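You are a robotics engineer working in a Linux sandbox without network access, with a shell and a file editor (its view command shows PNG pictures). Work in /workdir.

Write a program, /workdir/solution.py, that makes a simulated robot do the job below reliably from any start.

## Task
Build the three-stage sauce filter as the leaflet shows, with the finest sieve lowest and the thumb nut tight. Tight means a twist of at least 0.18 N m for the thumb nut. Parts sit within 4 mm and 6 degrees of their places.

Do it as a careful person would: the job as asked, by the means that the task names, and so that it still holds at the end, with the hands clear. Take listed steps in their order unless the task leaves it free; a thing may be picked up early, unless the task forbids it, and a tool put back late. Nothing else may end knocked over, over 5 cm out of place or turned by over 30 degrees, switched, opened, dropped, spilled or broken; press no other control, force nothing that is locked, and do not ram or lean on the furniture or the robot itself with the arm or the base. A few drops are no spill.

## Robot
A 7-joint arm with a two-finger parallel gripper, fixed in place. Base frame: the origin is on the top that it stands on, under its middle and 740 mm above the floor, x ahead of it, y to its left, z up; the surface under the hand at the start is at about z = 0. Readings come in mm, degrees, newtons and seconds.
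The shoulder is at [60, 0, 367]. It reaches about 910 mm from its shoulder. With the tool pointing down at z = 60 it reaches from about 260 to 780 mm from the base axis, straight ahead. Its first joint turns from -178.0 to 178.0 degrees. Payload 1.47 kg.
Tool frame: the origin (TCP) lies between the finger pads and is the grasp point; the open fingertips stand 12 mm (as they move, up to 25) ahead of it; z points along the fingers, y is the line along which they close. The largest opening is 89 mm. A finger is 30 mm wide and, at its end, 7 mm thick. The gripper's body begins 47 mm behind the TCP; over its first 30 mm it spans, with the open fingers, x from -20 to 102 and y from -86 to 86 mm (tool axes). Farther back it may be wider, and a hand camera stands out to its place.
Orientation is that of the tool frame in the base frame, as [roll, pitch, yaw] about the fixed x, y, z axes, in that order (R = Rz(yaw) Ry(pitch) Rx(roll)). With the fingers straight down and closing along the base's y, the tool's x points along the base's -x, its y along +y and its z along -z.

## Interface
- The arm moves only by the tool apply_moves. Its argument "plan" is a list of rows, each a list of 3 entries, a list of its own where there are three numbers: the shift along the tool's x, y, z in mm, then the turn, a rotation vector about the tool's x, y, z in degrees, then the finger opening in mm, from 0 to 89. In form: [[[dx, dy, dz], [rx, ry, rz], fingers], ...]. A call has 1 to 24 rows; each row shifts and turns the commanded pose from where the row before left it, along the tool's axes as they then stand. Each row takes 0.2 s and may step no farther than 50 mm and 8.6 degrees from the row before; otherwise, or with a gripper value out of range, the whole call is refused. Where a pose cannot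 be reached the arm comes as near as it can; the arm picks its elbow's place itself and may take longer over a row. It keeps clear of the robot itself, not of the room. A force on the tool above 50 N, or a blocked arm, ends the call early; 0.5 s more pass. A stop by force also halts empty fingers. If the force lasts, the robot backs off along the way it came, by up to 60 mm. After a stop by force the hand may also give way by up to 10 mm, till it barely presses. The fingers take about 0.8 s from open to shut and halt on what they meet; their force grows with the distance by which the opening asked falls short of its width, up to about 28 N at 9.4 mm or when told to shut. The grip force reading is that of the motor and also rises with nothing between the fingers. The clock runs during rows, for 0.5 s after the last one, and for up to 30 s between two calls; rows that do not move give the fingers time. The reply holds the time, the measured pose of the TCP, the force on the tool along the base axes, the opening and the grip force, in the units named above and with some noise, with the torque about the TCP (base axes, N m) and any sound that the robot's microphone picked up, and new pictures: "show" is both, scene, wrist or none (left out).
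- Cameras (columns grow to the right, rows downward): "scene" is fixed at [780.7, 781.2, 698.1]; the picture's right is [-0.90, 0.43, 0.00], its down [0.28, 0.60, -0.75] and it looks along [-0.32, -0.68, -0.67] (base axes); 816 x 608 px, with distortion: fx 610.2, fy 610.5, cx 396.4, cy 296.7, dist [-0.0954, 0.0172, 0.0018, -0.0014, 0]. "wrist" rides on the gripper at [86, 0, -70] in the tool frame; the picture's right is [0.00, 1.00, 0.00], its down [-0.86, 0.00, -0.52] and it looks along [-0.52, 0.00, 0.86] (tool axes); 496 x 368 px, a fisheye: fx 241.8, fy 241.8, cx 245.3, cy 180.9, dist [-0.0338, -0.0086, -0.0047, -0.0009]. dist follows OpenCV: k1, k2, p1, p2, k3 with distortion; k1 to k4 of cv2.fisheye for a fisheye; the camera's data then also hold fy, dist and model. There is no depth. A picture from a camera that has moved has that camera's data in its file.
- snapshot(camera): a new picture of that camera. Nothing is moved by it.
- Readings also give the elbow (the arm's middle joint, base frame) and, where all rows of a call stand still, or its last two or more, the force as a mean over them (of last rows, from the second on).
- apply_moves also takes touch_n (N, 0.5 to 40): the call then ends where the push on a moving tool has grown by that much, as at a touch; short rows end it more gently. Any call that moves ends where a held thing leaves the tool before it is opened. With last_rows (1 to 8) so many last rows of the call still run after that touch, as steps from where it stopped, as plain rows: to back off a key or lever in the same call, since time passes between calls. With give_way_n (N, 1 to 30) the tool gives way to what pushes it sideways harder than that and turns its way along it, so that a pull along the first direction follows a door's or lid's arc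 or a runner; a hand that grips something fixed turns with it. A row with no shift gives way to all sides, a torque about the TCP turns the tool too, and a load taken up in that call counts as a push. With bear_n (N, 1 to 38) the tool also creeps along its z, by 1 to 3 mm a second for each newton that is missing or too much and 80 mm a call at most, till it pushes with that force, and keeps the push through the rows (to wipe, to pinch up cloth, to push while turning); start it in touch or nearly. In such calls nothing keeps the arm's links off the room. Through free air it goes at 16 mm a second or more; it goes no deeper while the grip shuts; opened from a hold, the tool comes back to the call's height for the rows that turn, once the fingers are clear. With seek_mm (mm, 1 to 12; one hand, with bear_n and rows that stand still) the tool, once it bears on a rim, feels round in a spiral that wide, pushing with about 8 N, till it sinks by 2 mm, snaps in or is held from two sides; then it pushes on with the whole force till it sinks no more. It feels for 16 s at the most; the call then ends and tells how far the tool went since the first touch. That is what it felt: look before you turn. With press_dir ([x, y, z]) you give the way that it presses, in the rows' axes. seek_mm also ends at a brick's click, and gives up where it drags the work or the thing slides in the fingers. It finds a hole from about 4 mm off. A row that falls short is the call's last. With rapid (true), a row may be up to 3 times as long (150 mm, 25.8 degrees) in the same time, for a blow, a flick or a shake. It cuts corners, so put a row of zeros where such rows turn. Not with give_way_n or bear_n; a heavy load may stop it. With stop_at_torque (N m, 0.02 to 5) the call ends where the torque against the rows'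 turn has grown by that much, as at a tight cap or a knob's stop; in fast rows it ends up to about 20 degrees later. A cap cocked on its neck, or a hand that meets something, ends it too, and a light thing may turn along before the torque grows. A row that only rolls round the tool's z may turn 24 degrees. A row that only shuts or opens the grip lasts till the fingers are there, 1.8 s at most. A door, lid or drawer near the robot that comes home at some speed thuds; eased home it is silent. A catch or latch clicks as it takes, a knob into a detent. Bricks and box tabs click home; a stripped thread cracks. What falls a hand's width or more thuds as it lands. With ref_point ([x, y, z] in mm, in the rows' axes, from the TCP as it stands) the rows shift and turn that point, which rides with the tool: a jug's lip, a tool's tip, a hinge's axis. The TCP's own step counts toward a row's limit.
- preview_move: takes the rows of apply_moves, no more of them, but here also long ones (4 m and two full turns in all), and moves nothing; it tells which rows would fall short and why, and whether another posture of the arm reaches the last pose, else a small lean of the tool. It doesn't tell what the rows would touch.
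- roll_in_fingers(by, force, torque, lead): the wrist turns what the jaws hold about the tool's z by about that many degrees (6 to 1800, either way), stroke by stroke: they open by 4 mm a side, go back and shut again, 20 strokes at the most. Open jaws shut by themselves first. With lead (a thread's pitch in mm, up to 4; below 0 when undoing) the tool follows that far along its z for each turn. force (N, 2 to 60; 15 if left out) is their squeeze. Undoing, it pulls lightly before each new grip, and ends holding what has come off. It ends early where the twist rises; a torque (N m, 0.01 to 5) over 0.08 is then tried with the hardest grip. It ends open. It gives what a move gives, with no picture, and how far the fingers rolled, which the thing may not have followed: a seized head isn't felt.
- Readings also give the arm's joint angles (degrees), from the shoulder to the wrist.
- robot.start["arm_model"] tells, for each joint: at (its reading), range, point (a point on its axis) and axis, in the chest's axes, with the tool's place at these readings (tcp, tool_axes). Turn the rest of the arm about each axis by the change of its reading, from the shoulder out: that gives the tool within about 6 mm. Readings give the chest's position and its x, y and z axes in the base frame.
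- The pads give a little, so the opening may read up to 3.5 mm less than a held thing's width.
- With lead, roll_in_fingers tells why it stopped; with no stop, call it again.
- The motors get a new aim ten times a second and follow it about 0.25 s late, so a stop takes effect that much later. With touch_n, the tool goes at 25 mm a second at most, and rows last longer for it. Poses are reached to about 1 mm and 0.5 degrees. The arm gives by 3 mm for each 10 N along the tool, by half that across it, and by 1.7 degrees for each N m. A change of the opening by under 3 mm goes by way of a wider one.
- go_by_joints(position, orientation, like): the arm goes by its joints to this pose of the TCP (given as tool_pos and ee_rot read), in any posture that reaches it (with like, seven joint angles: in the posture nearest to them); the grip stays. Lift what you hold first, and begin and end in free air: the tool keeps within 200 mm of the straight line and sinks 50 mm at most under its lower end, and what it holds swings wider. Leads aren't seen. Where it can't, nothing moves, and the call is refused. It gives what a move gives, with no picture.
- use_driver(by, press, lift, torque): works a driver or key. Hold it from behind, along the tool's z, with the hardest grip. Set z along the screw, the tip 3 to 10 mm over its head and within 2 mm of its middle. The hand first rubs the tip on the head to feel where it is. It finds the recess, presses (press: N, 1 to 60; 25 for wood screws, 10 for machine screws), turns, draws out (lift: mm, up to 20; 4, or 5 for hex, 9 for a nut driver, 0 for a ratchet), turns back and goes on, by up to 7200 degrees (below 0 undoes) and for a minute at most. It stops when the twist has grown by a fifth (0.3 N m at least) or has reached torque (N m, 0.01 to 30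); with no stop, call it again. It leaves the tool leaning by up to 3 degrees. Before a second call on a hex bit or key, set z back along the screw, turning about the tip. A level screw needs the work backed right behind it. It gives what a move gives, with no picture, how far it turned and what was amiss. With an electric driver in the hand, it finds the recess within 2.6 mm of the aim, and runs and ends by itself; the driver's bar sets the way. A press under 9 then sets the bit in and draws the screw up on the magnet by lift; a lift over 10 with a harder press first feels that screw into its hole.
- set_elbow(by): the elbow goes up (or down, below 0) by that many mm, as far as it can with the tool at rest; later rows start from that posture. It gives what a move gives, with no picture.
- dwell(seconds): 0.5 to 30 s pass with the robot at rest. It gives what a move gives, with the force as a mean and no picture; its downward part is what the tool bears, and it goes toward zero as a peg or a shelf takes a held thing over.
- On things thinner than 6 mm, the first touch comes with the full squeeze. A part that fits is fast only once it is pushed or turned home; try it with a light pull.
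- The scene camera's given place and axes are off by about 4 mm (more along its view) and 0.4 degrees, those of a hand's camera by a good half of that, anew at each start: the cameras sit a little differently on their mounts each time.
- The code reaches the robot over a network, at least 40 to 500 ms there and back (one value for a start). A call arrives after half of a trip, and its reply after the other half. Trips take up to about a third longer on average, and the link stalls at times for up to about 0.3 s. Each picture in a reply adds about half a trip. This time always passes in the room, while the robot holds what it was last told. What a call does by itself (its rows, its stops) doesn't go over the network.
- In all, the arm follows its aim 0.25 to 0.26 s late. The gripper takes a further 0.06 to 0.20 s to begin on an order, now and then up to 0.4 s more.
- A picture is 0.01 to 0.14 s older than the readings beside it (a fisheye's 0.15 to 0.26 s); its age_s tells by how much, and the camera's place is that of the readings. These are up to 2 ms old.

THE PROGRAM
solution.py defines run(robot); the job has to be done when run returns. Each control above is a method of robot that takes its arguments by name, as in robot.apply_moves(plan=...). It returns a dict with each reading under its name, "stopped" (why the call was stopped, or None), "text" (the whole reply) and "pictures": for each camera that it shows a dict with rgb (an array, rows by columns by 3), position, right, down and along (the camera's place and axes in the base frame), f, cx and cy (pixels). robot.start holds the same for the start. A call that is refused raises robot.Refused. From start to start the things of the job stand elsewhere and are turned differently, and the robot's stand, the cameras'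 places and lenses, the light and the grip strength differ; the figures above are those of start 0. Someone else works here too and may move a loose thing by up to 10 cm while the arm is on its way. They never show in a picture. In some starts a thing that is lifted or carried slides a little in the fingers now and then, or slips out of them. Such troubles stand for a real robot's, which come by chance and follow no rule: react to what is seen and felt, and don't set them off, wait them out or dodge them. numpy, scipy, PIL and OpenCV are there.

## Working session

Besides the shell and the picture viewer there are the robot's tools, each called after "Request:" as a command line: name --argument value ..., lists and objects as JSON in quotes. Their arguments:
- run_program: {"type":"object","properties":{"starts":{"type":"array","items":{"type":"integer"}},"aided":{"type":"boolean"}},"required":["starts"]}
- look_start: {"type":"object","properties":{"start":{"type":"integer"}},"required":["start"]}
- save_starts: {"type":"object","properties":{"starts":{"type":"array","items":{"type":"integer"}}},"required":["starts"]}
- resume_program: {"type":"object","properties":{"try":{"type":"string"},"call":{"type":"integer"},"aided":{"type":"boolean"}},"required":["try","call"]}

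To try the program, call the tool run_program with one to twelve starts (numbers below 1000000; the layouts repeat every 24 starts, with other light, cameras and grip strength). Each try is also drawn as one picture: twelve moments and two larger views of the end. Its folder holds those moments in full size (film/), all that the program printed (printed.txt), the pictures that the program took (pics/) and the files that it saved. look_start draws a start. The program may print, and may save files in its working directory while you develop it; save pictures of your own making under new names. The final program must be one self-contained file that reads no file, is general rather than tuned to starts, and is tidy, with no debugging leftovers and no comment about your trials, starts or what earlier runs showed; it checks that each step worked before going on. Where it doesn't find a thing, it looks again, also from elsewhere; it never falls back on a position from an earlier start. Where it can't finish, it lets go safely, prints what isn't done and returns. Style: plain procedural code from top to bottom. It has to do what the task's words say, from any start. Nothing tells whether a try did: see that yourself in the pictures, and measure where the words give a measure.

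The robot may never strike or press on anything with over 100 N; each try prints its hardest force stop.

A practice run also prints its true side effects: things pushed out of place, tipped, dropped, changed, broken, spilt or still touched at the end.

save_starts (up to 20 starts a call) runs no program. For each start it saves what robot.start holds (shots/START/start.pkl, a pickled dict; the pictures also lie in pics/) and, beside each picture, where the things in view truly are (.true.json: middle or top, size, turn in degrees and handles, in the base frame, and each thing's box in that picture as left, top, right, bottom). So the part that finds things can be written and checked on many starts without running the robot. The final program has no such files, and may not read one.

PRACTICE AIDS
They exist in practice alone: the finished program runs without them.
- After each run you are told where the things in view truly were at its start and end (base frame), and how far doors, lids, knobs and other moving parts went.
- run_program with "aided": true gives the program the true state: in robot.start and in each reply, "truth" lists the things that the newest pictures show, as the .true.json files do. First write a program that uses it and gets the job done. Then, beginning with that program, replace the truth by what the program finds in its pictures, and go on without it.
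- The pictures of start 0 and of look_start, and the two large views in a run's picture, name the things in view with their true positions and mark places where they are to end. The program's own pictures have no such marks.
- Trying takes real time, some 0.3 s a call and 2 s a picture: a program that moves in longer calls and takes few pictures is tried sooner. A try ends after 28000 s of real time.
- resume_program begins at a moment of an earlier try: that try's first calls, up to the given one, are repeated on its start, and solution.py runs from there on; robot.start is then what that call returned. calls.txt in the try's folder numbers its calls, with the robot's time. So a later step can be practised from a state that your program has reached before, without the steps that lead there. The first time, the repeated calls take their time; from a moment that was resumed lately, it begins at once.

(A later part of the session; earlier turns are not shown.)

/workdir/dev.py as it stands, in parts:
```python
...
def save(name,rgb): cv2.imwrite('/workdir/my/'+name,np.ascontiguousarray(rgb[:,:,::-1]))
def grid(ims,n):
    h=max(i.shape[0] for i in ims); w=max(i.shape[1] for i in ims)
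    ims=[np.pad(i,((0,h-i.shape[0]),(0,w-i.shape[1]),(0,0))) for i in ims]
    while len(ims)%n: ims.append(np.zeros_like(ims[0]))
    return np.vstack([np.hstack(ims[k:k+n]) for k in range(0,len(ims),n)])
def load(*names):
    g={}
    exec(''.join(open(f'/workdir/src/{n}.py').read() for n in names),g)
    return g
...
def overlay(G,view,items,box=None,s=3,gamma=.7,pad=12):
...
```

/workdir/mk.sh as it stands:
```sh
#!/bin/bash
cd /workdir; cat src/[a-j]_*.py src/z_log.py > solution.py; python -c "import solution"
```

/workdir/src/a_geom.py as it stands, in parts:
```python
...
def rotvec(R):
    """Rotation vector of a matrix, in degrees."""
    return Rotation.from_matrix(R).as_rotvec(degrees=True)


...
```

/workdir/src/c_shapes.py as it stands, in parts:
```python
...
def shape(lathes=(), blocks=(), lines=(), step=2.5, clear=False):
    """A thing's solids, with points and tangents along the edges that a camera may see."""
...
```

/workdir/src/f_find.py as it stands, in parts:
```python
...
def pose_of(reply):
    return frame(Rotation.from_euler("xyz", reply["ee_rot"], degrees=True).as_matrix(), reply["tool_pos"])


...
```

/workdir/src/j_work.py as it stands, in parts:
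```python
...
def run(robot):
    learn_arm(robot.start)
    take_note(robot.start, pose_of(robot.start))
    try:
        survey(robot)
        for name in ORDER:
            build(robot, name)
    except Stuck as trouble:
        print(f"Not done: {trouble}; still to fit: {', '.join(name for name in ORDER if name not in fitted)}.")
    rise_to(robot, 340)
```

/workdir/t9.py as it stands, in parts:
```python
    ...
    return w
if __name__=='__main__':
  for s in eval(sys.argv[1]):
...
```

```bash
cd /workdir; sed -n 1,140p runs/010_start3/printed.txt | cut -c1-330 | sed 's/; the commanded pose.*got//'
```

```text
#3 t6 find stand 0.36 [489.3, 100.4, -0.0] tilt 0.0@-48 yaw 138.5
#9 t20 find stand 0.43 [489.6, 98.9, 0.0] tilt 0.0@-27 yaw 138.5
#9 t20 find blue 0.55 [219.1, -18.1, 7.3] tilt 0.8@-148 yaw -0.6
#9 t20 find yellow 0.48 [328.3, 35.9, 7.6] tilt 1.4@160 yaw -0.4
#9 t20 find red 0.60 [211.6, 107.4, -2.0] tilt 0.9@-113 yaw -0.2
#9 t20 find sleeve 0.57 [624.0, 208.8, 10.5] tilt 0.3@-147 yaw 0.1
#9 t20 find arm 0.44 [687.4, 284.9, 13.2] tilt 6.7@-52 yaw -53.6
#9 t20 find lid 0.70 [412.1, -32.5, 10.0] tilt 2.8@-113 yaw 0.1
#9 t20 find plate 0.55 [305.1, -70.3, 10.1] tilt 2.1@-58 yaw -0.2
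#9 t20 find nut 0.60 [537.6, 193.6, 9.8] tilt 7.1@-132 yaw -0.2
#9 t20 find holder 0.14 [507.3, 283.9, 0.3] tilt 0.0@-118 yaw 0.0
#9 t20 find funnel 0.58 [507.2, 277.2, 11.8] tilt 1.3@135 yaw 0.0
#9 t20 find cup 0.52 [308.9, -198.8, -1.2] tilt 3.7@-125 yaw 0.4
#9 t20 find jar 0.53 [638.1, 400.4, 10.7] tilt 0.1@-99 yaw -0.1
#9 t20 find leaflet 0.74 [552.4, -20.4, 0.3] tilt 0.0@-167 yaw -37.4
#9 t20 find left board 0.59 [277.7, -40.7, 0.3] tilt 0.0@-115 yaw 134.9
#9 t20 find right board 0.61 [606.0, 295.9, 0.3] tilt 0.0@-56 yaw 132.9
#9 t20 plan jar 0.61 [638.1, 400.3, 10.7] tilt 0.0@81 yaw -0.1
#11 t51 track jar 0.40 [638.4, 400.2, 9.8] tilt 0.0@106 yaw -0.2
#11 t51 hover jar 0.96 [638.4, 400.2, 9.8] tilt 0.0@106 yaw -0.2
#12 t53 close jar 0.42 [638.0, 400.2, 10.4] tilt 0.0@75 yaw 1.3
#19 t67 grip jar 0.61 [-0.1, 0.2, 0.7] tilt 0.7@-54 yaw 0.0
#19 t67 mate stand 0.38 [489.7, 99.0, 0.7] tilt 0.1@84 yaw 138.8
#20 t68 grip jar 0.63 [0.1, -0.0, 0.2] tilt 0.2@-59 yaw 0.0
#20 t68 mate stand 0.39 [489.0, 98.5, 1.0] tilt 0.2@92 yaw 138.3
#21  ! stopped in row 6: the force on the tool changed by as much as was asked [] [0.1, -0.2, 0.6]
#21 t71 pushed jar 1.90 [-0.2, -0.5, 1.9] tilt 0.3@142 yaw -179.9
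#24 t76 check jar 0.46 [-0.6, -0.3, -0.2] tilt 0.7@132 yaw -0.0
#24 t76 plan sleeve 0.72 [624.5, 208.9, 10.7] tilt 0.0@14 yaw 0.1
#26 t81 track sleeve 0.70 [623.9, 208.6, 9.9] tilt 0.0@-5 yaw -0.0
#26 t81 hover sleeve 1.02 [623.9, 208.6, 9.9] tilt 0.0@-5 yaw -0.0
#27 t83 close sleeve 0.62 [623.3, 208.2, 9.7] tilt 0.0@-18 yaw -0.3
#33 t95 grip sleeve 0.79 [0.1, 0.7, 0.2] tilt 0.3@131 yaw 0.0
#33 t95 mate stand 0.37 [490.2, 99.4, 1.0] tilt 0.2@97 yaw 140.1
#34 t96 grip sleeve 0.78 [0.1, -0.1, 0.0] tilt 0.1@142 yaw 0.0
#34 t96 mate stand 0.37 [491.7, 98.4, 1.1] tilt 0.3@94 yaw 138.8
#35  ! stopped in row 20: the force on the tool changed by as much as was asked [] [0.4, 0.8, 0.5]
#35 t101 pushed sleeve 70.31 [1.4, 1.5, 70.3] tilt 0.3@-141 yaw -90.4
#36 t103 grip sleeve 0.76 [-0.5, 1.6, 0.1] tilt 1.7@-74 yaw -0.0
#36 t103 mate stand 0.44 [491.5, 97.6, 1.1] tilt 0.3@97 yaw 137.6
#37  ! stopped in row 8: the force on the tool changed by as much as was asked [] [-0.9, 0.4, -0.8]
#37 t106 pushed sleeve 105.83 [-0.0, 0.4, 105.8] tilt 0.3@-103 yaw -89.7
#38 t116 sought sleeve 105.83 [1.4, 1.6, 25.8] tilt 0.3@45 yaw -89.7
#39  ! stopped in row 10: the force on the tool changed by as much as was asked [] [0.3, 0.4, 0.1]
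#42 t125 check sleeve 0.47 [2.9, 0.4, 1.1] tilt 0.6@152 yaw -0.0
#42 t125 plan arm 1.36 [688.0, 284.8, 13.8] tilt 6.2@-49 yaw -53.9
#44 t131 track arm 0.56 [687.8, 283.2, 11.2] tilt 6.7@-47 yaw -53.7
#44 t131 hover arm 3.16 [687.8, 283.2, 11.2] tilt 6.7@-47 yaw -53.7
#45 t133 close arm 0.56 [687.5, 282.6, 11.1] tilt 6.8@-44 yaw -53.7
#52 t148 grip arm 0.64 [-0.7, 0.1, 1.6] tilt 2.8@0 yaw -0.2
#52 t148 mate stand 0.32 [489.9, 97.4, 1.1] tilt 0.3@99 yaw 138.2
#53 t149 grip arm 0.60 [0.6, 0.0, -0.4] tilt 0.1@178 yaw -0.1
#53 t149 mate stand 0.33 [488.9, 97.9, 1.2] tilt 0.3@100 yaw 138.2
#54  ! stopped in row 9: the force on the tool changed by as much as was asked [] [-0.7, -1.6, 0.4]
#54 t152 pushed arm 23.08 [0.5, 0.6, 23.1] tilt 0.1@-33 yaw -0.2
#55 t153 grip arm 0.58 [0.3, -0.0, -0.2] tilt 0.0@179 yaw -0.1
#55 t153 mate stand 0.38 [490.3, 98.1, 1.2] tilt 0.3@101 yaw 138.5
#56  ! stopped in row 5: the force on the tool changed by as much as was asked [] [-0.7, 1.4, -1.3]
#56 t156 pushed arm 30.85 [0.2, -1.0, 30.8] tilt 0.4@138 yaw -0.1
#57  ! stopped in row 2: it sank and bears again, or is held from two sides; the commanded pose is now the measured one [] [0.8, -1.1, 0.7]
#57 t161 sought arm 30.85 [2.5, 0.9, -1.0] tilt 1.1@-2 yaw -0.5
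#61 t167 check arm 0.30 [2.2, 0.3, -2.3] tilt 1.0@20 yaw -0.2
#61 t167 plan nut 1.36 [538.4, 194.3, 10.0] tilt 8.4@-130 yaw -130.5
#64 t173 track nut 0.60 [535.1, 192.8, 5.2] tilt 6.6@-122 yaw -130.5
#64 t173 hover nut 5.83 [535.1, 192.8, 5.2] tilt 6.6@-122 yaw -130.5
#65 t175 close nut 0.53 [534.6, 192.3, 5.8] tilt 5.8@-120 yaw -130.4
#72 t187 grip nut 0.37 [7.6, 0.1, 2.7] tilt 31.5@180 yaw 0.1
#72 t187 mate stand 0.47 [488.9, 98.8, 1.2] tilt 0.3@102 yaw 138.6
#73 t190 grip nut 0.39 [-0.4, 0.0, 0.3] tilt 0.7@-1 yaw -0.0
#73 t190 mate stand 0.28 [488.0, 96.5, 1.2] tilt 0.3@103 yaw 139.4
#74  ! stopped in row 9: the force on the tool changed by as much as was asked [] [0.0, -0.8, -0.1]
#74 t194 pushed nut 5.89 [0.7, -0.3, 5.9] tilt 0.5@87 yaw 89.2
#75 t195 grip nut 0.43 [0.0, 0.1, 0.2] tilt 0.4@-177 yaw 0.0
#75 t195 mate stand 0.24 [488.6, 96.9, 1.2] tilt 0.3@103 yaw 139.2
#76  ! stopped in row 7: the force on the tool changed by as much as was asked [] [-0.5, -0.2, 1.1]
#76 t198 pushed nut 6.54 [-0.6, -0.3, 6.5] tilt 0.4@-40 yaw 89.5
#77  ! stopped in row 2: it sank and bears again, or is held from two sides; the commanded pose is now the measured one [] [0.3, 0.6, 1.6]
#77 t202 sought nut 6.54 [0.2, -7.1, 2.8] tilt 0.2@-76 yaw 89.4
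#78  ! stopped in row 2: the force on the tool changed by as much as was asked [] [0.5, 1.4, 1.4]
#79 t204 grip nut 0.55 [1.0, -0.5, -1.2] tilt 2.0@-180 yaw 0.0
#79 t204 mate stand 0.28 [489.2, 98.0, 1.2] tilt 0.3@104 yaw 138.8
#80  ! stopped in row 9: the force on the tool changed by as much as was asked [] [0.0, -3.7, -2.5]
#80 t207 pushed nut 1.11 [-0.6, 1.9, 1.1] tilt 0.3@-146 yaw 89.6
#81  ! it turns too hard, or the strokes slip, at about 0.24 N m [] [0.3, 0.3, -0.1]
time_s: 248.4
tool_pos: [483.9, 91.8, 154.5]
ee_rot: [174.8, 33.8, -139.5]
contact_force: [0.3, 0.3, -0.1]
mean force: [0.47, 0.04, 0.24]
moment: [0.02, -0.02, 0.02]
opening: 49.2
gripper_force: 0.2
joint angles: [6.4, 7.0, 3.4, 145.5, 89.9, 20.8, 62.9]
elbow: [147.4, 12.7, 650.9]
chest position: [-0.0, -0.1, 367.0]
chest axes: [[1.0, 0.0, 0.0], [0.0, 1.0, 0.0], [0.0, 0.0, 1.0]]
fingers rolled: 316.0
strokes: 5
stopped: it turns too hard, or the strokes slip, at about 0.24 N m
#82  ! the twist at the wrist rose to the torque asked for [] [-0.5, 0.0, 0.3]
time_s: 260.7
tool_pos: [484.1, 91.6, 154.6]
ee_rot: [172.4, 32.6, -146.4]
contact_force: [-0.5, 0.0, 0.3]
mean force: [0.27, -0.07, -0.27]
moment: [-0.03, -0.05, 0.06]
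opening: 49.2
gripper_force: 0.1
joint angles: [7.1, 7.0, 3.9, 145.6, 90.9, 18.6, 68.8]
elbow: [144.3, 12.8, 652.7]
chest position: [-0.0, -0.1, 367.0]
chest axes: [[1.0, 0.0, 0.0], [0.0, 1.0, 0.0], [0.0, 0.0, 1.0]]
fingers rolled: 2.0
strokes: 2
stopped: the twist at the wrist rose to the torque asked for
#85 t266 check nut 0.44 [-1.8, -2.1, 3.2] tilt 3.3@-55 yaw -0.0
#85 t266 plan funnel 2.87 [506.5, 278.0, 11.8] tilt 0.0@-45 yaw 0.0
#87 t273 track funnel 0.67 [506.0, 278.1, 12.2] tilt 0.0@126 yaw 0.2
#87 t273 hover funnel 0.62 [506.0, 278.1, 12.2] tilt 0.0@126 yaw 0.2
#88 t275 close funnel 0.63 [505.7, 277.6, 11.7] tilt 0.0@-167 yaw 0.0
#95 t288 grip funnel 0.44 [-1.2, 1.0, -0.2] tilt 1.0@-45 yaw 0.0
#95 t288 mate arm 0.42 [490.2, 97.4, 94.8] tilt 0.2@139 yaw 138.5
#96 t290 grip funnel 0.45 [-0.1, 0.0, 0.0] tilt 0.1@-31 yaw -0.0
#96 t290 mate arm 0.42 [490.4, 97.5, 94.6] tilt 0.2@142 yaw 138.6
#97 t295 pushed funnel -0.70 [-0.2, -0.3, -0.7] tilt 0.0@173 yaw 149.8
#100 t300 check funnel 0.56 [-1.9, 0.3, -1.4] tilt 1.1@9 yaw 0.0
#100 t300 plan blue 5.07 [219.3, -17.3, 6.7] tilt 0.0@47 yaw -0.6
#103 t308 track blue 0.57 [218.2, -17.2, 9.6] tilt 0.0@16 yaw 0.1
#103 t308 hover blue 3.10 [218.2, -17.2, 9.6] tilt 0.0@16 yaw 0.1
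#104 t310 close blue 0.58 [217.8, -17.2, 9.3] tilt 0.0@39 yaw 1.4
#111 t324 grip blue 0.54 [4.8, -0.1, -11.1] tilt 7.5@178 yaw -0.0
#111 t324 mate funnel 0.42 [428.9, 151.7, 68.0] tilt 0.1@103 yaw 138.7
#112 t326 grip blue 0.54 [-0.6, -0.1, 0.0] tilt 0.8@-1 yaw 0.0
#112 t326 mate funnel 0.32 [429.3, 152.1, 67.9] tilt 0.1@117 yaw 138.7
#113  ! stopped in row 7: the force on the tool changed by as much as was asked [] [-0.1, -0.7, -0.2]
#113 t328 pushed blue 6.05 [0.2, -0.9, 6.0] tilt 0.1@-49 yaw -120.4
#114 t330 grip blue 0.52 [0.0, -0.1, -0.1] tilt 0.6@178 yaw -0.0
#114 t330 mate funnel 0.36 [428.9, 152.1, 67.8] tilt 0.2@114 yaw 138.6
#115  ! stopped in row 7: the force on the tool changed by as much as was asked [] [0.5, 0.2, 0.8]
#115 t333 pushed blue 5.64 [0.4, 0.2, 5.6] tilt 0.1@81 yaw -119.8
```

View /workdir/runs/010_start3/film.png

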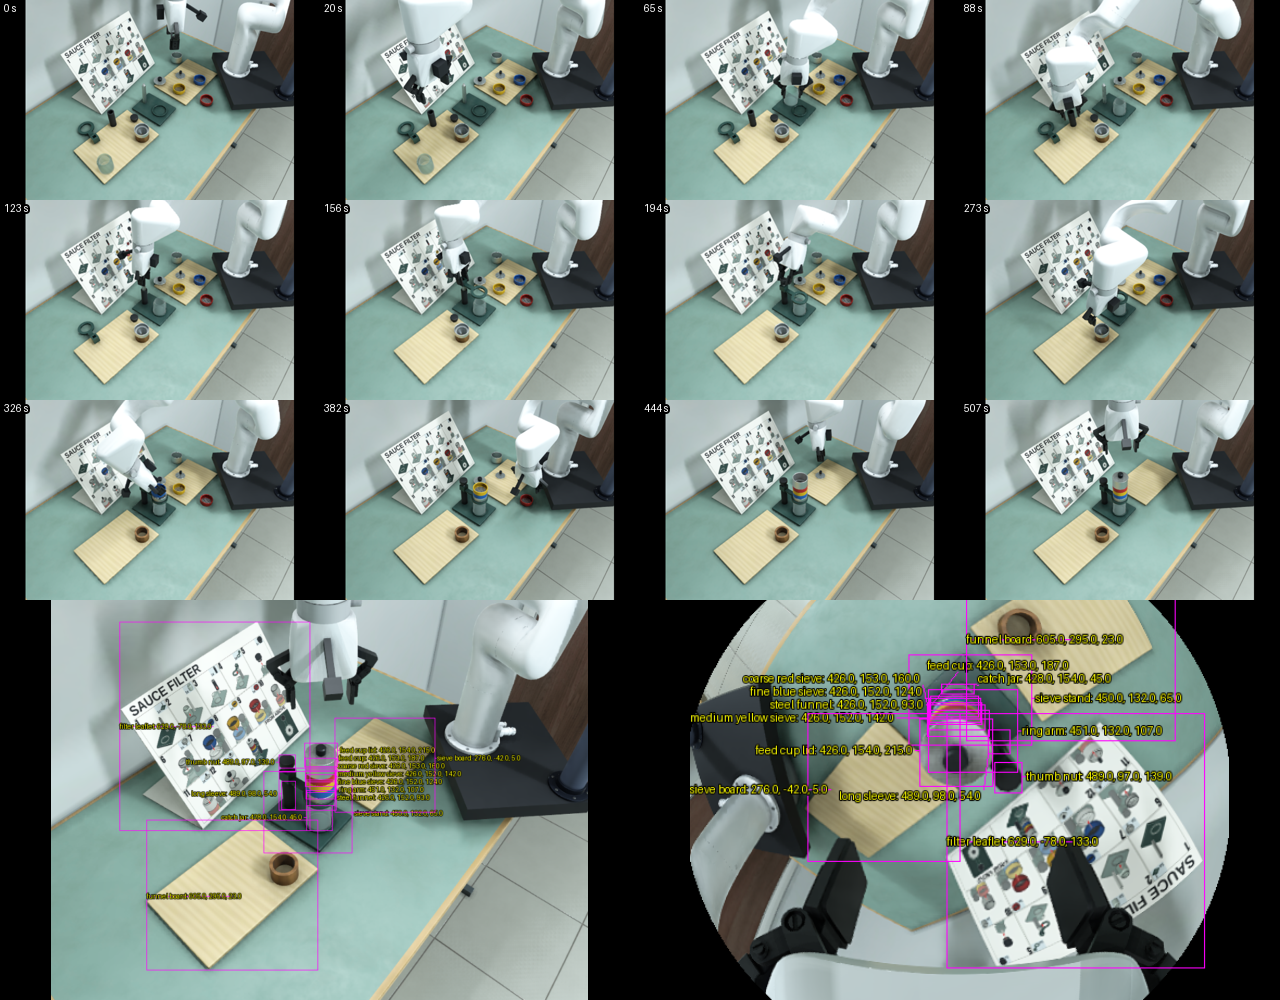

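```bash
cd /workdir; sed -n 18,125p runs/010_start0/printed.txt | cut -c1-230 | sed 's/; the commanded pose.*got//; s/the force on the tool changed by as much as was asked/touch/' | grep -v "^elbow\|^chest\|^joint\|hover\| plan "; ls runs/010_start0 | head; ls runs/010_start0/pics | head -5
```

```text
#11 t21 find right board 0.67 [655.9, 326.3, 0.1] tilt 0.0@-77 yaw 133.9
#13 t50 track jar 0.46 [683.1, 431.5, 14.1] tilt 3.2@15 yaw 0.1
#14 t52 close jar 0.42 [686.0, 431.6, 10.0] tilt 0.0@-131 yaw 0.3
#21 t63 grip jar 0.53 [-1.2, -0.3, -1.4] tilt 0.3@24 yaw 0.0
#21 t63 mate stand 0.41 [538.2, 131.0, 0.3] tilt 0.1@-111 yaw 135.3
#22 t64 grip jar 0.53 [-0.0, -0.0, -0.3] tilt 0.1@-142 yaw -0.0
#22 t64 mate stand 0.40 [537.8, 131.2, 0.5] tilt 0.1@-85 yaw 135.4
#23 t67 pushed jar -0.82 [0.9, -0.2, -0.8] tilt 0.1@105 yaw -120.7
#26 t70 check jar 0.53 [0.9, -1.1, -0.1] tilt 2.7@80 yaw 0.0
#28 t76 track sleeve 0.77 [482.8, 362.5, 0.1] tilt 0.0@12 yaw -0.1
#29 t78 close sleeve 0.59 [483.0, 360.8, -0.1] tilt 0.0@66 yaw -0.1
#35 t89 grip sleeve 0.74 [0.0, 0.1, 0.1] tilt 0.2@-169 yaw -0.0
#35 t89 mate stand 0.41 [537.7, 132.8, 0.5] tilt 0.1@-88 yaw 136.1
#36 t90 grip sleeve 0.75 [0.1, -0.0, 0.1] tilt 0.0@-87 yaw 0.0
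#36 t90 mate stand 0.35 [536.4, 134.1, 0.5] tilt 0.1@-89 yaw 135.8
#37  ! stopped in row 15: touch [] [0.9, -1.4, 0.3]
#37 t94 pushed sleeve 86.29 [-1.5, -0.3, 86.3] tilt 0.3@38 yaw -165.4
#38 t95 grip sleeve 0.73 [1.5, -0.4, 0.2] tilt 1.3@166 yaw 0.0
#38 t95 mate stand 0.42 [536.6, 135.7, 0.5] tilt 0.1@-88 yaw 133.4
#39  ! stopped in row 8: touch [] [-0.7, 0.2, -0.6]
#39 t97 pushed sleeve 108.25 [-0.4, 0.1, 108.3] tilt 0.2@149 yaw -162.6
#40 t107 sought sleeve 108.25 [-3.6, 0.4, 28.2] tilt 0.7@62 yaw -162.8
#41  ! stopped in row 10: touch [] [0.0, -0.6, -0.3]
#44 t113 check sleeve 0.48 [-3.8, -0.7, 1.8] tilt 0.7@157 yaw -0.0
#47 t118 track arm 0.70 [679.8, 289.8, 9.8] tilt 0.0@14 yaw 44.1
#48 t120 close arm 0.71 [679.3, 289.7, 9.7] tilt 0.0@22 yaw 44.0
#54 t130 grip arm 0.66 [0.5, 1.5, -0.5] tilt 0.5@141 yaw -0.3
#54 t130 mate stand 0.47 [537.8, 131.8, 0.4] tilt 0.2@-75 yaw 135.5
#55 t131 grip arm 0.65 [0.1, 0.4, -0.4] tilt 0.2@176 yaw -0.2
#55 t131 mate stand 0.47 [537.7, 131.6, 0.4] tilt 0.2@-69 yaw 135.5
#56  ! stopped in row 8: touch [] [-0.5, 1.1, -0.1]
#56 t133 pushed arm 23.91 [-1.2, -1.1, 23.9] tilt 0.0@51 yaw 0.0
#57 t134 grip arm 0.65 [0.0, 0.2, -0.3] tilt 0.1@-172 yaw -0.1
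#57 t134 mate stand 0.49 [537.8, 131.2, 0.4] tilt 0.2@-73 yaw 135.4
#58  ! stopped in row 14: touch [] [-1.0, 0.4, -1.4]
#58 t138 pushed arm 7.42 [0.5, 0.4, 7.4] tilt 0.3@21 yaw -0.0
#59  ! stopped in row 2: it sank and bears again, or is held from two sides; the commanded pose is now the measured one [] [-0.6, 0.0, 2.5]
#59 t147 sought arm 7.42 [-0.4, 3.2, -0.5] tilt 0.3@-1 yaw -2.0
#60  ! stopped in row 1: touch [] [-0.8, -0.2, 0.0]
#63 t152 check arm 0.64 [-0.8, 2.0, -0.1] tilt 0.8@45 yaw -1.3
#65 t155 track nut 0.61 [584.8, 224.6, 9.2] tilt 20.1@65 yaw 51.2
#67 t158 track nut 0.50 [585.4, 222.0, 10.0] tilt 28.7@74 yaw 64.6
#68 t160 close nut 0.40 [583.8, 220.5, 7.4] tilt 29.4@70 yaw 64.7
#75 t170 grip nut 0.36 [-0.6, -0.2, 1.8] tilt 2.3@-167 yaw -0.0
#75 t170 mate stand 0.52 [536.2, 129.6, 0.4] tilt 0.2@-74 yaw 134.3
#76 t171 grip nut 0.32 [8.2, 2.4, 4.8] tilt 36.3@-166 yaw -3.5
#76 t171 mate stand 0.53 [535.1, 129.6, 0.4] tilt 0.2@-76 yaw 134.1
#77  ! stopped in row 11: touch [] [2.7, -2.7, -4.0]
#77 t174 pushed nut 6.92 [-1.6, 0.8, 6.9] tilt 0.2@-117 yaw -103.9
#78 t175 grip nut 0.49 [6.2, 1.5, 2.2] tilt 3.9@-163 yaw -0.1
#78 t175 mate stand 0.35 [537.7, 130.7, 0.4] tilt 0.3@-66 yaw 134.5
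#79  ! stopped in row 7: touch [] [-0.1, -0.2, 0.8]
#79 t178 pushed nut 10.03 [0.3, -0.5, 10.0] tilt 0.1@29 yaw -104.1
#80  ! stopped in row 2: it sank and bears again, or is held from two sides; the commanded pose is now the measured one [] [0.3, -0.3, 1.1]
#80 t183 sought nut 10.03 [0.2, 9.0, 9.8] tilt 0.4@175 yaw -103.7
#81  ! stopped in row 2: touch [] [-0.2, -0.2, -0.1]
#82 t185 grip nut 0.51 [1.0, 0.2, 0.1] tilt 2.4@-167 yaw -0.0
#82 t185 mate stand 0.36 [537.6, 130.0, 0.5] tilt 0.3@-59 yaw 134.0
#83  ! stopped in row 5: touch [] [-1.0, -0.5, 0.5]
#83 t187 pushed nut 9.94 [0.3, -0.6, 9.9] tilt 0.4@-76 yaw -103.8
#84  ! stopped in row 2: it sank and bears again, or is held from two sides; the commanded pose is now the measured one [] [0.4, 0.0, -0.5]
#84 t197 sought nut 9.94 [-0.3, 53.3, -36.4] tilt 2.8@98 yaw -103.3
#86  ! the grip shut on nothing [] [-0.5, -0.6, 0.3]
time_s: 221.7
tool_pos: [503.9, 95.1, 143.0]
ee_rot: [150.4, 31.4, -2.6]
contact_force: [-0.5, -0.6, 0.3]
mean force: [-0.14, -0.12, 0.1]
moment: [0.0, 0.01, -0.02]
opening: 0.2
gripper_force: 23.2
heard: thud
fingers rolled: 220.0
strokes: 2
stopped: the grip shut on nothing
#87  ! the jaws are shut, and hold nothing [] [-0.4, -0.1, 1.0]
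time_s: 223.8
tool_pos: [503.9, 95.2, 143.0]
ee_rot: [150.4, 31.4, -2.6]
contact_force: [-0.4, -0.1, 1.0]
mean force: [-0.05, 0.01, 0.05]
moment: [-0.01, -0.01, -0.02]
opening: 0.2
gripper_force: 22.9
fingers rolled: 0.0
strokes: 0
stopped: the jaws are shut, and hold nothing
#88  ! the jaws are shut, and hold nothing [] [-0.1, 0.3, -0.3]
time_s: 225.9
tool_pos: [503.9, 95.2, 143.0]
calls.txt
film
film.png
log.pkl
pics
printed.txt
solution.py
000_scene.json
000_scene.png
000_wrist.json
000_wrist.png
003_wrist.json
```

```bash
cd /workdir; cat > rv.py <<'E'
# view logged wrist pictures with the state the program had just after: rv.py run call:names ...
from dev import *
import glob
G=load(*sorted(p[4:-3] for p in glob.glob('src/[a-j]_*.py')))
G['say']=lambda *a:None
def log(run): return pickle.load(open(f'runs/{run}/log.pkl','rb'))
def restore(L,i,after=True):
    st=L[min(i+1,len(L)-1) if after else i][3]
    G['learn_arm'](L[0][2])
    for k in ('world','cameras','hand'): G[k].clear(); G[k].update(st[k])
    G['fitted'][:]=st['fitted']; G['hand']['reply']=L[i][2]
def tile(L,i,names,cam='wrist',size=400,pad=25):
    restore(L,i); v=G[cam+'_view'](L[i][2])
    items=[(G['FORM'][n],G['world'][n]) for n in names if n in G['world']]
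    im=overlay(G,v,items,s=size,pad=pad) if items else cv2.resize(v['rgb'],None,fx=size/v['rgb'].shape[1],fy=size/v['rgb'].shape[1],interpolation=cv2.INTER_AREA)
    cv2.putText(im,str(i),(2,12),0,.45,(255,255,0)); return im
if __name__=='__main__':
    ims=[]
    for a in sys.argv[1:]:
        if '_start' in a: L=log(a); continue
        p=(a+'::').split(':'); ims.append(tile(L,int(p[0]),p[1].split(','),'scene' if p[2] else 'wrist'))
    save('rv.png',grid(ims,min(4,len(ims))))
E
python rv.py 010_start3 64:nut 65:nut 72:nut 75:nut 010_start0 $(grep "close nut\|grip nut" runs/010_start0/printed.txt | head -4 | sed 's/#\([0-9]*\).*/\1:nut/')
```

```text
(no output)
```

View /workdir/my/rv.png

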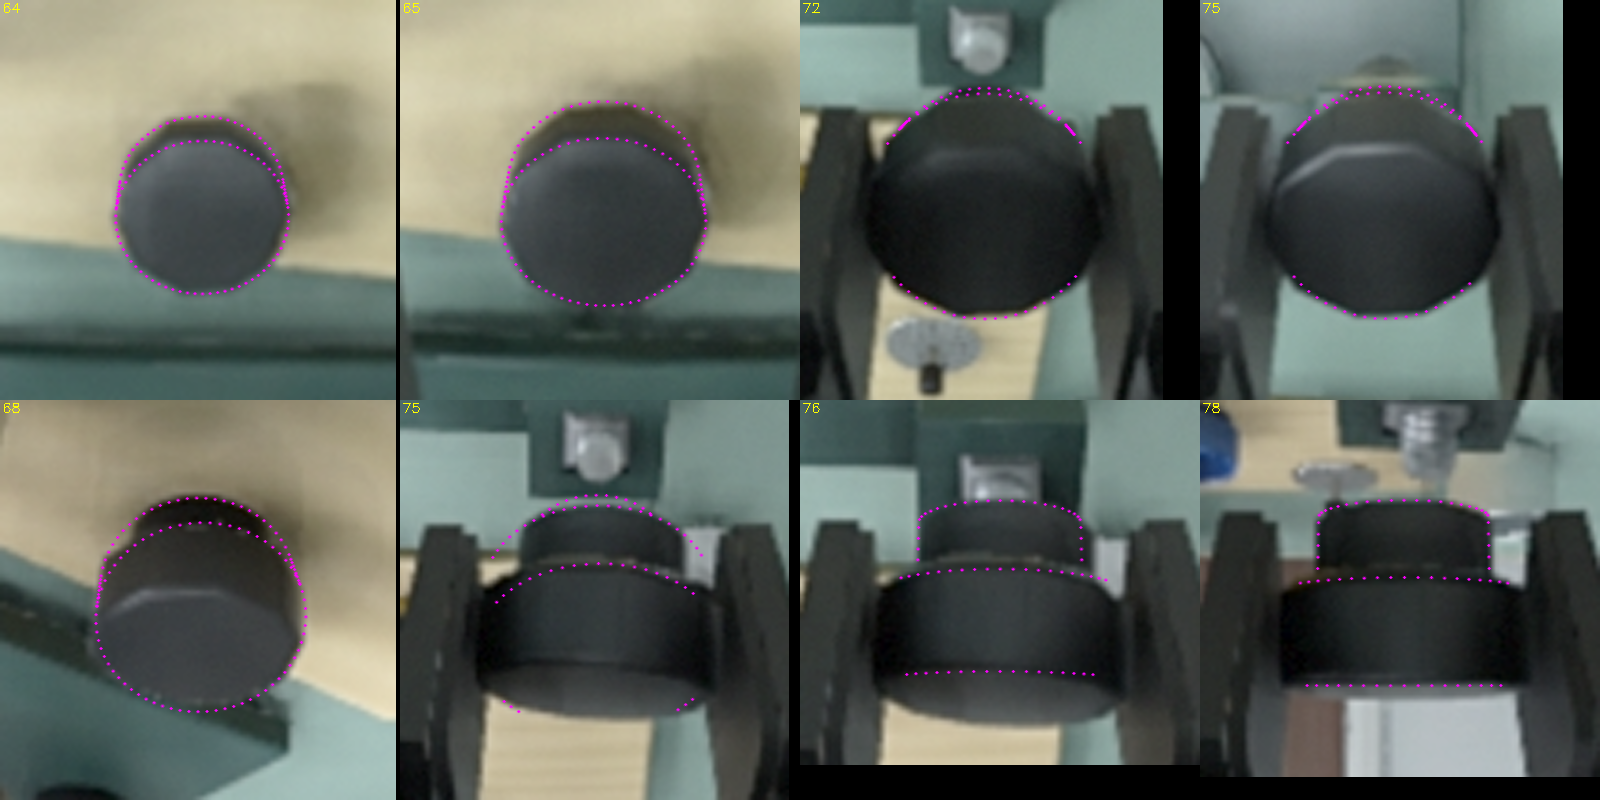

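```bash
cd /workdir; cat > t10.py <<'E'
from rv import *
L=log(sys.argv[1]); a,b=int(sys.argv[2]),int(sys.argv[3])
for i in range(a,b):
    c,k,r,_=L[i]; aim=L[i+1][3]['hand']['aim']; T=pose_of(r)
    print(i,c[:5],len(k.get('plan',[])),{x:y for x,y in k.items() if x in('touch_n','bear_n')} or '',T[:3,3].round(1),(T[:3,3]-aim[:3,3]).round(1),rotvec(T[:3,:3]@aim[:3,:3].T).round(2),r['contact_force'],r['opening'],r['time_s'])
E
python t10.py 010_start3 10 62;  python rv.py 010_start3 33:stand,sleeve 34:stand,sleeve 52:stand,arm 53:stand,arm 112:funnel,blue 114:funnel,blue 162:red,cup 178:cup,plate
```

```text
10 go_by 0  [638.1 400.5 151.2] [-0.   0.2  0.6] [0.   0.14 0.12] [0.1, 1.0, 0.2] 88.9 49.1
11 apply 1  [637.8 400.3 150.7] [-0.3 -0.   0.1] [0.07 0.07 0.12] [0.4, -0.9, 0.3] 74.0 50.6
12 apply 3  [639.3 399.9  98.8] [ 0.9 -0.3 -0.9] [0.07 0.07 0.2 ] [-0.4, -0.2, 0.3] 74.0 53.0
13 apply 1  [638.  400.1  96.2] [ 0.  -0.1 -0.1] [0.14 0.   0.03] [0.2, -0.5, 0.1] 74.0 54.4
14 apply 9 {'touch_n': 4} [638.6 400.   60.6] [ 0.6 -0.2  0.3] [0.14 0.   0.03] [0.3, -1.0, 0.6] 74.0 57.2
15 apply 1  [638.4 400.1  60.7] [ 0.4 -0.1  0.4] [0.07 0.07 0.03] [-0.6, -0.4, -0.2] 53.9 59.2
16 apply 7  [636.5 399.1 151.2] [-1.5 -1.1  0.9] [-0.    0.14  0.03] [-0.4, -0.3, -1.2] 53.9 61.5
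17 go_by 0  [458.7 168.  149.7] [-0.6 -0.6 -0.1] [-0.1   0.06  0.27] [0.4, -0.3, -0.9] 53.9 64.6
18 go_by 0  [428.1 154.7  91.5] [ 0.   0.5 -0.2] [ 0.11 -0.09 -0.03] [-1.2, 0.6, -1.0] 53.9 65.9
19 apply 1  [428.2 154.3  91.4] [ 0.1  0.1 -0.3] [ 0.09  0.21 -0.03] [0.0, -0.1, -0.3] 53.9 67.0
20 apply 2  [427.1 153.7  72. ] [-0.2 -0.   0.8] [ 0.03  0.08 -0.03] [-0.2, 0.0, -0.8] 53.9 68.5
21 apply 7 {'touch_n': 3} [427.6 154.   64.1] [0. 0. 0.] [0. 0. 0.] [0.1, -0.2, 0.6] 53.9 71.0
22 apply 1  [427.4 153.4  64.2] [-0.2 -0.6  0.1] [-0.51  0.07 -0.  ] [0.1, 0.0, -0.9] 64.5 72.5
23 apply 3  [426.2 153.9 133.9] [-1.6 -0.1 -0.2] [-0.39 -0.22  0.  ] [-0.2, 0.0, -0.2] 64.5 74.1
24 apply 1  [426.5 154.1 133.7] [-1.3  0.1 -0.4] [-0.39 -0.12  0.  ] [0.2, -0.4, 0.0] 88.7 75.8
25 go_by 0  [624.5 209.  181.7] [0.  0.1 0.2] [-0.15  0.17  0.04] [0.0, 0.3, 0.1] 88.7 79.2
26 apply 1  [624.5 209.  181.4] [ 0.   0.1 -0.1] [-0.12  0.07  0.04] [-1.1, -1.2, 0.6] 45.8 80.8
27 apply 3  [624.6 209.3 130.5] [ 0.7  0.7 -0.2] [-0.15  0.17  0.1 ] [0.1, 0.0, 0.8] 45.8 83.2
28 apply 1  [623.7 209.  126.6] [0.4 0.8 0.1] [-0.15  0.17 -0.06] [-0.2, -0.2, 0.0] 45.8 84.6
29 apply 9 {'touch_n': 4} [623.5 209.3  90.3] [ 0.2  1.1 -0.2] [-0.12  0.07 -0.06] [0.1, 0.6, -0.6] 45.8 87.4
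30 apply 1  [623.4 209.2  90.4] [ 0.1  1.  -0.1] [-0.15  0.17 -0.06] [0.2, -0.8, -0.4] 26.7 88.9
31 apply 6  [624.3 208.6 179.6] [ 1.   0.4 -0.9] [-0.12  0.07 -0.06] [0.6, -0.6, -0.2] 26.7 91.2
32 go_by 0  [487.4  99.1 235.2] [-0.8 -0.3  0.5] [0.   0.22 0.07] [0.3, 0.0, -0.9] 26.7 93.5
33 apply 1  [487.9  99.5 235.2] [-0.3  0.1  0.5] [0.   0.22 0.07] [1.1, -0.5, -0.8] 26.7 94.6
34 apply 2  [490.6 100.3 214. ] [ 0.4  0.4 -0.6] [-0.   -0.1   0.07] [0.2, 0.4, -1.1] 26.7 96.2
35 apply 24 {'touch_n': 3} [490.1  98.8 163.9] [0. 0. 0.] [0. 0. 0.] [0.4, 0.8, 0.5] 26.7 101.4
36 apply 3  [492.8  99.1 216.5] [1.1 0.1 1.9] [ 0.01 -0.18  0.07] [-0.2, -0.5, -0.7] 26.7 102.9
37 apply 24 {'touch_n': 3} [490.9  98.5 199.3] [0. 0. 0.] [0. 0. 0.] [-0.9, 0.4, -0.8] 26.7 105.8
38 apply 2 {'bear_n': 8} [488.3  98.3 119.3] [0. 0. 0.] [0. 0. 0.] [-0.2, 1.5, 0.3] 26.7 116.3
39 apply 10 {'touch_n': 3} [488.5  99.5  93.2] [0. 0. 0.] [0. 0. 0.] [0.3, 0.4, 0.1] 26.7 119.8
40 apply 1  [488.5  99.5  93.1] [ 0.   0.  -0.1] [0. 0. 0.] [0.3, 0.5, 0.2] 35.7 121.2
41 apply 3  [486.4  98.8 163.8] [-2.2 -0.9  0.6] [0. 0. 0.] [-1.0, -0.2, -0.9] 35.7 122.8
42 apply 1  [486.6  98.9 163.8] [-2.  -0.8  0.6] [0. 0. 0.] [0.8, 0.3, 0.0] 88.8 124.7
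43 go_by 0  [688.9 286.5 140. ] [0.2 0.6 0.4] [-0.16 -0.12 -0.21] [0.1, -0.1, -0.2] 88.8 129.0
44 apply 1  [688.6 285.9 139.4] [-0.1  0.  -0.2] [-0.16 -0.12  0.09] [-0.2, 0.5, -0.1] 46.2 130.8
45 apply 3  [687.5 284.8  86.7] [-1.1  0.8 -0.2] [-0.31 -0.12 -0.13] [0.4, 0.8, 0.1] 46.2 133.1
46 apply 1  [688.  283.8  83.8] [-0.6  0.2  1. ] [-0.04  0.07 -0.13] [-0.6, 0.0, -0.7] 46.2 134.6
47 apply 9 {'touch_n': 4} [688.6 282.2  47. ] [ 0.6 -1.   0.2] [-0.04  0.07 -0.23] [0.1, -0.2, 0.3] 46.2 137.3
48 apply 1  [688.4 282.4  47. ] [ 0.4 -0.8  0.2] [-0.04  0.07 -0.13] [0.1, -0.6, -0.2] 26.0 138.8
49 apply 7  [688.3 283.4 138.1] [0.3 0.2 1.3] [-0.04  0.07 -0.13] [0.4, 0.2, -0.8] 26.0 141.3
50 go_by 0  [634.5 197.1 260.6] [-0.2  0.2  0.2] [-0.11  0.05  0.19] [-0.2, 0.9, -0.9] 26.0 143.9
51 go_by 0  [493.5  95.8 189.8] [-0.4 -0.  -0. ] [-0.11  0.12  0.23] [-0.3, 0.0, -0.5] 26.0 146.3
52 apply 1  [494.2  95.7 189.5] [ 0.3 -0.1 -0.3] [-0.18  0.04  0.13] [-0.4, -0.5, -0.4] 26.0 147.5
53 apply 2  [492.9  95.3 168.7] [-0.2  0.1  0.6] [-0.06 -0.   -0.04] [0.2, -0.1, -0.7] 26.0 149.1
54 apply 15 {'touch_n': 3} [491.7  95.3 152.6] [0. 0. 0.] [0. 0. 0.] [-0.7, -1.6, 0.4] 26.0 152.0
55 apply 2  [493.1  94.6 168.5] [ 0.6 -0.7 -0. ] [-0.13 -0.09  0.27] [0.2, -0.2, -0.3] 26.0 153.3
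56 apply 15 {'touch_n': 3} [494.6  96.1 160.6] [0. 0. 0.] [0. 0. 0.] [-0.7, 1.4, -1.3] 26.0 155.6
57 apply 2 {'bear_n': 8} [491.1  96.8 128.9] [0. 0. 0.] [0. 0. 0.] [0.8, -1.1, 0.7] 26.0 161.2
58 apply 1 {'touch_n': 3} [491.1  96.8 128.9] [0.  0.  0.5] [-0.07 -0.07  0.  ] [-0.3, 0.2, 0.5] 26.0 162.3
59 apply 1  [491.   96.8 127.9] [-0.1  0.  -0.5] [-0.07 -0.07  0.  ] [0.9, 0.5, -0.5] 35.8 163.6
60 apply 3  [492.   97.6 199.3] [0.9 0.8 0.9] [-0.07 -0.07  0.1 ] [0.2, -0.4, 0.1] 35.8 165.2
61 apply 1  [492.4  97.3 199.2] [1.3 0.5 0.8] [-0.07 -0.07  0.  ] [-0.5, -0.3, -0.4] 88.4 166.9
```

View /workdir/my/rv.png

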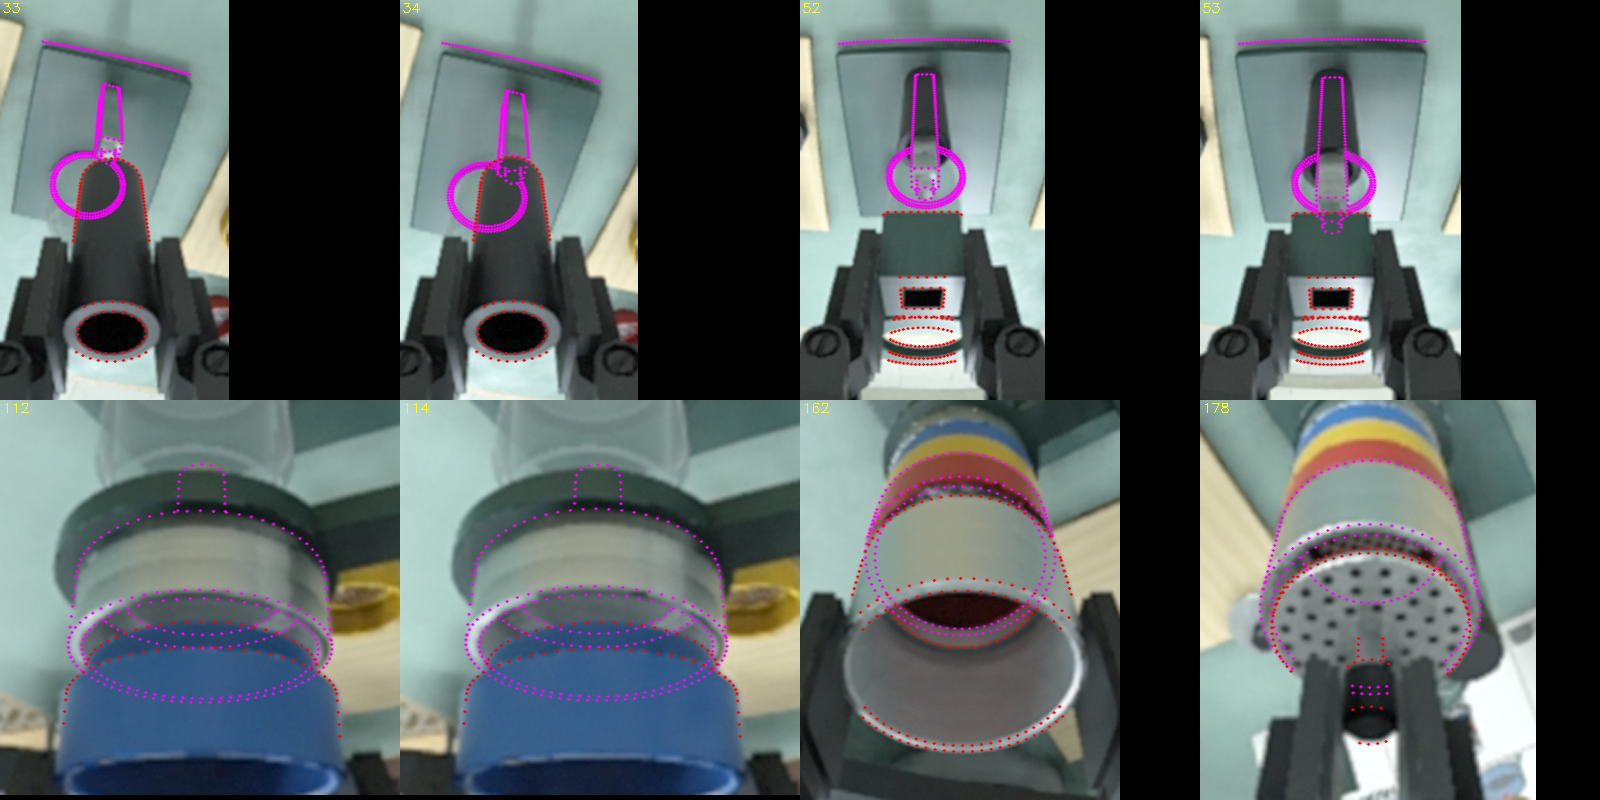

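```bash
cd /workdir; cat > t11.py <<'E'
from rv import *
for run in ('010_start3','010_start0'):
    L=log(run)
    print(run); 
    if run.endswith('3'):
        for t in L[0][2]['truth']['things'] if isinstance(L[0][2]['truth'],dict) else L[0][2]['truth']: print(t)
    last={}
    for e in L:
        tr=e[2].get('truth')
        for t in (tr['things'] if isinstance(tr,dict) else tr or []): last[t['name']]=t
    for t in last.values(): print(t['name'],t['centre'],t['size'],t.get('tilt'))
E
python t11.py | cut -c1-250
```

```text
010_start3
{'name': 'sieve stand', 'centre': [450.0, 133.0, 65.0], 'size': [120.0, 155.0, 129.0], 'yaw': -132.0, 'tilt': 0, 'foot_top_z': [0.0, 129.0]}
{'name': 'catch jar', 'centre': [637.0, 400.0, 42.0], 'size': [54.0, 54.0, 64.0], 'yaw': -137.0, 'tilt': 0, 'foot_top_z': [10.0, 74.0]}
{'name': 'long sleeve', 'centre': [624.0, 208.0, 51.0], 'size': [27.0, 26.0, 82.0], 'yaw': 153.0, 'tilt': 0, 'foot_top_z': [10.0, 92.0]}
{'name': 'ring arm', 'centre': [719.0, 242.0, 21.0], 'size': [68.0, 130.0, 26.0], 'yaw': 37.0, 'tilt': 7, 'foot_top_z': [0.0, 42.0]}
{'name': 'steel funnel', 'centre': [506.0, 278.0, 38.0], 'size': [58.0, 58.0, 52.0], 'yaw': -137.0, 'tilt': 0, 'foot_top_z': [12.0, 64.0]}
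{'name': 'fine blue sieve', 'centre': [219.0, -18.0, 23.0], 'size': [58.0, 58.0, 25.0], 'yaw': 60.0, 'tilt': 0, 'foot_top_z': [10.0, 35.0]}
{'name': 'medium yellow sieve', 'centre': [327.0, 37.0, 23.0], 'size': [58.0, 58.0, 25.0], 'yaw': -45.0, 'tilt': 0, 'foot_top_z': [10.0, 35.0]}
{'name': 'coarse red sieve', 'centre': [211.0, 108.0, 13.0], 'size': [58.0, 58.0, 25.0], 'yaw': 105.0, 'tilt': 0, 'foot_top_z': [0.0, 25.0]}
{'name': 'feed cup', 'centre': [306.0, -201.0, 22.0], 'size': [58.0, 58.0, 43.0], 'yaw': 52.0, 'tilt': 0, 'foot_top_z': [0.0, 43.0]}
{'name': 'splash plate', 'centre': [304.0, -71.0, 26.0], 'size': [50.0, 50.0, 31.0], 'yaw': -135.0, 'tilt': 0, 'foot_top_z': [10.0, 41.0]}
{'name': 'feed cup lid', 'centre': [411.0, -33.0, 24.0], 'size': [60.0, 60.0, 27.0], 'yaw': 29.0, 'tilt': 0, 'foot_top_z': [10.0, 37.0]}
{'name': 'thumb nut', 'centre': [536.0, 192.0, 22.0], 'size': [34.0, 34.0, 23.0], 'yaw': -19.0, 'tilt': 0, 'foot_top_z': [10.0, 33.0]}
{'name': 'sieve board', 'centre': [276.0, -42.0, 5.0], 'size': [280.0, 190.0, 10.0], 'yaw': -135.0, 'tilt': 0, 'foot_top_z': [0.0, 10.0]}
{'name': 'filter leaflet', 'centre': [629.0, -78.0, 133.0], 'size': [420.0, 193.0, 265.0], 'yaw': -127.0, 'tilt': 0, 'foot_top_z': [0.0, 265.0]}
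{'name': 'funnel board', 'centre': [605.0, 295.0, 23.0], 'size': [280.0, 190.0, 46.0], 'yaw': -137.0, 'tilt': 0, 'foot_top_z': [0.0, 46.0]}
sieve stand [450.0, 132.0, 65.0] [120.0, 155.0, 129.0] 0
catch jar [428.0, 154.0, 45.0] [54.0, 54.0, 64.0] 0
long sleeve [489.0, 98.0, 54.0] [27.0, 26.0, 82.0] 0
ring arm [451.0, 132.0, 107.0] [68.0, 130.0, 26.0] 2
steel funnel [426.0, 152.0, 93.0] [58.0, 58.0, 52.0] 2
fine blue sieve [426.0, 152.0, 124.0] [58.0, 58.0, 25.0] 2
medium yellow sieve [426.0, 152.0, 142.0] [58.0, 58.0, 25.0] 2
coarse red sieve [426.0, 153.0, 160.0] [58.0, 58.0, 25.0] 2
feed cup [426.0, 153.0, 187.0] [58.0, 58.0, 43.0] 2
splash plate [426.0, 153.0, 189.0] [50.0, 50.0, 31.0] 2
feed cup lid [426.0, 154.0, 215.0] [60.0, 60.0, 27.0] 2
thumb nut [489.0, 97.0, 139.0] [34.0, 34.0, 23.0] 0
sieve board [276.0, -42.0, 5.0] [280.0, 190.0, 10.0] 0
filter leaflet [629.0, -78.0, 133.0] [420.0, 193.0, 265.0] 0
funnel board [605.0, 295.0, 23.0] [280.0, 190.0, 46.0] 0
010_start0
sieve stand [501.0, 166.0, 65.0] [120.0, 155.0, 129.0] 0
catch jar [480.0, 188.0, 45.0] [54.0, 54.0, 64.0] 0
long sleeve [539.0, 129.0, 54.0] [27.0, 26.0, 82.0] 0
ring arm [502.0, 166.0, 107.0] [68.0, 130.0, 26.0] 1
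steel funnel [481.0, 188.0, 93.0] [58.0, 58.0, 52.0] 1
fine blue sieve [482.0, 188.0, 125.0] [58.0, 58.0, 25.0] 1
medium yellow sieve [482.0, 189.0, 143.0] [58.0, 58.0, 25.0] 1
coarse red sieve [482.0, 190.0, 161.0] [58.0, 58.0, 25.0] 1
feed cup [348.0, -161.0, 22.0] [58.0, 58.0, 43.0] 0
splash plate [262.0, -108.0, 26.0] [50.0, 50.0, 31.0] 0
feed cup lid [474.0, 12.0, 20.0] [60.0, 60.0, 27.0] 16
thumb nut [353.0, 246.0, 17.0] [34.0, 34.0, 23.0] 94
funnel board [655.0, 326.0, 23.0] [280.0, 190.0, 46.0] 0
sieve board [311.0, -7.0, 5.0] [280.0, 190.0, 10.0] 0
filter leaflet [708.0, -20.0, 133.0] [420.0, 193.0, 265.0] 0
```

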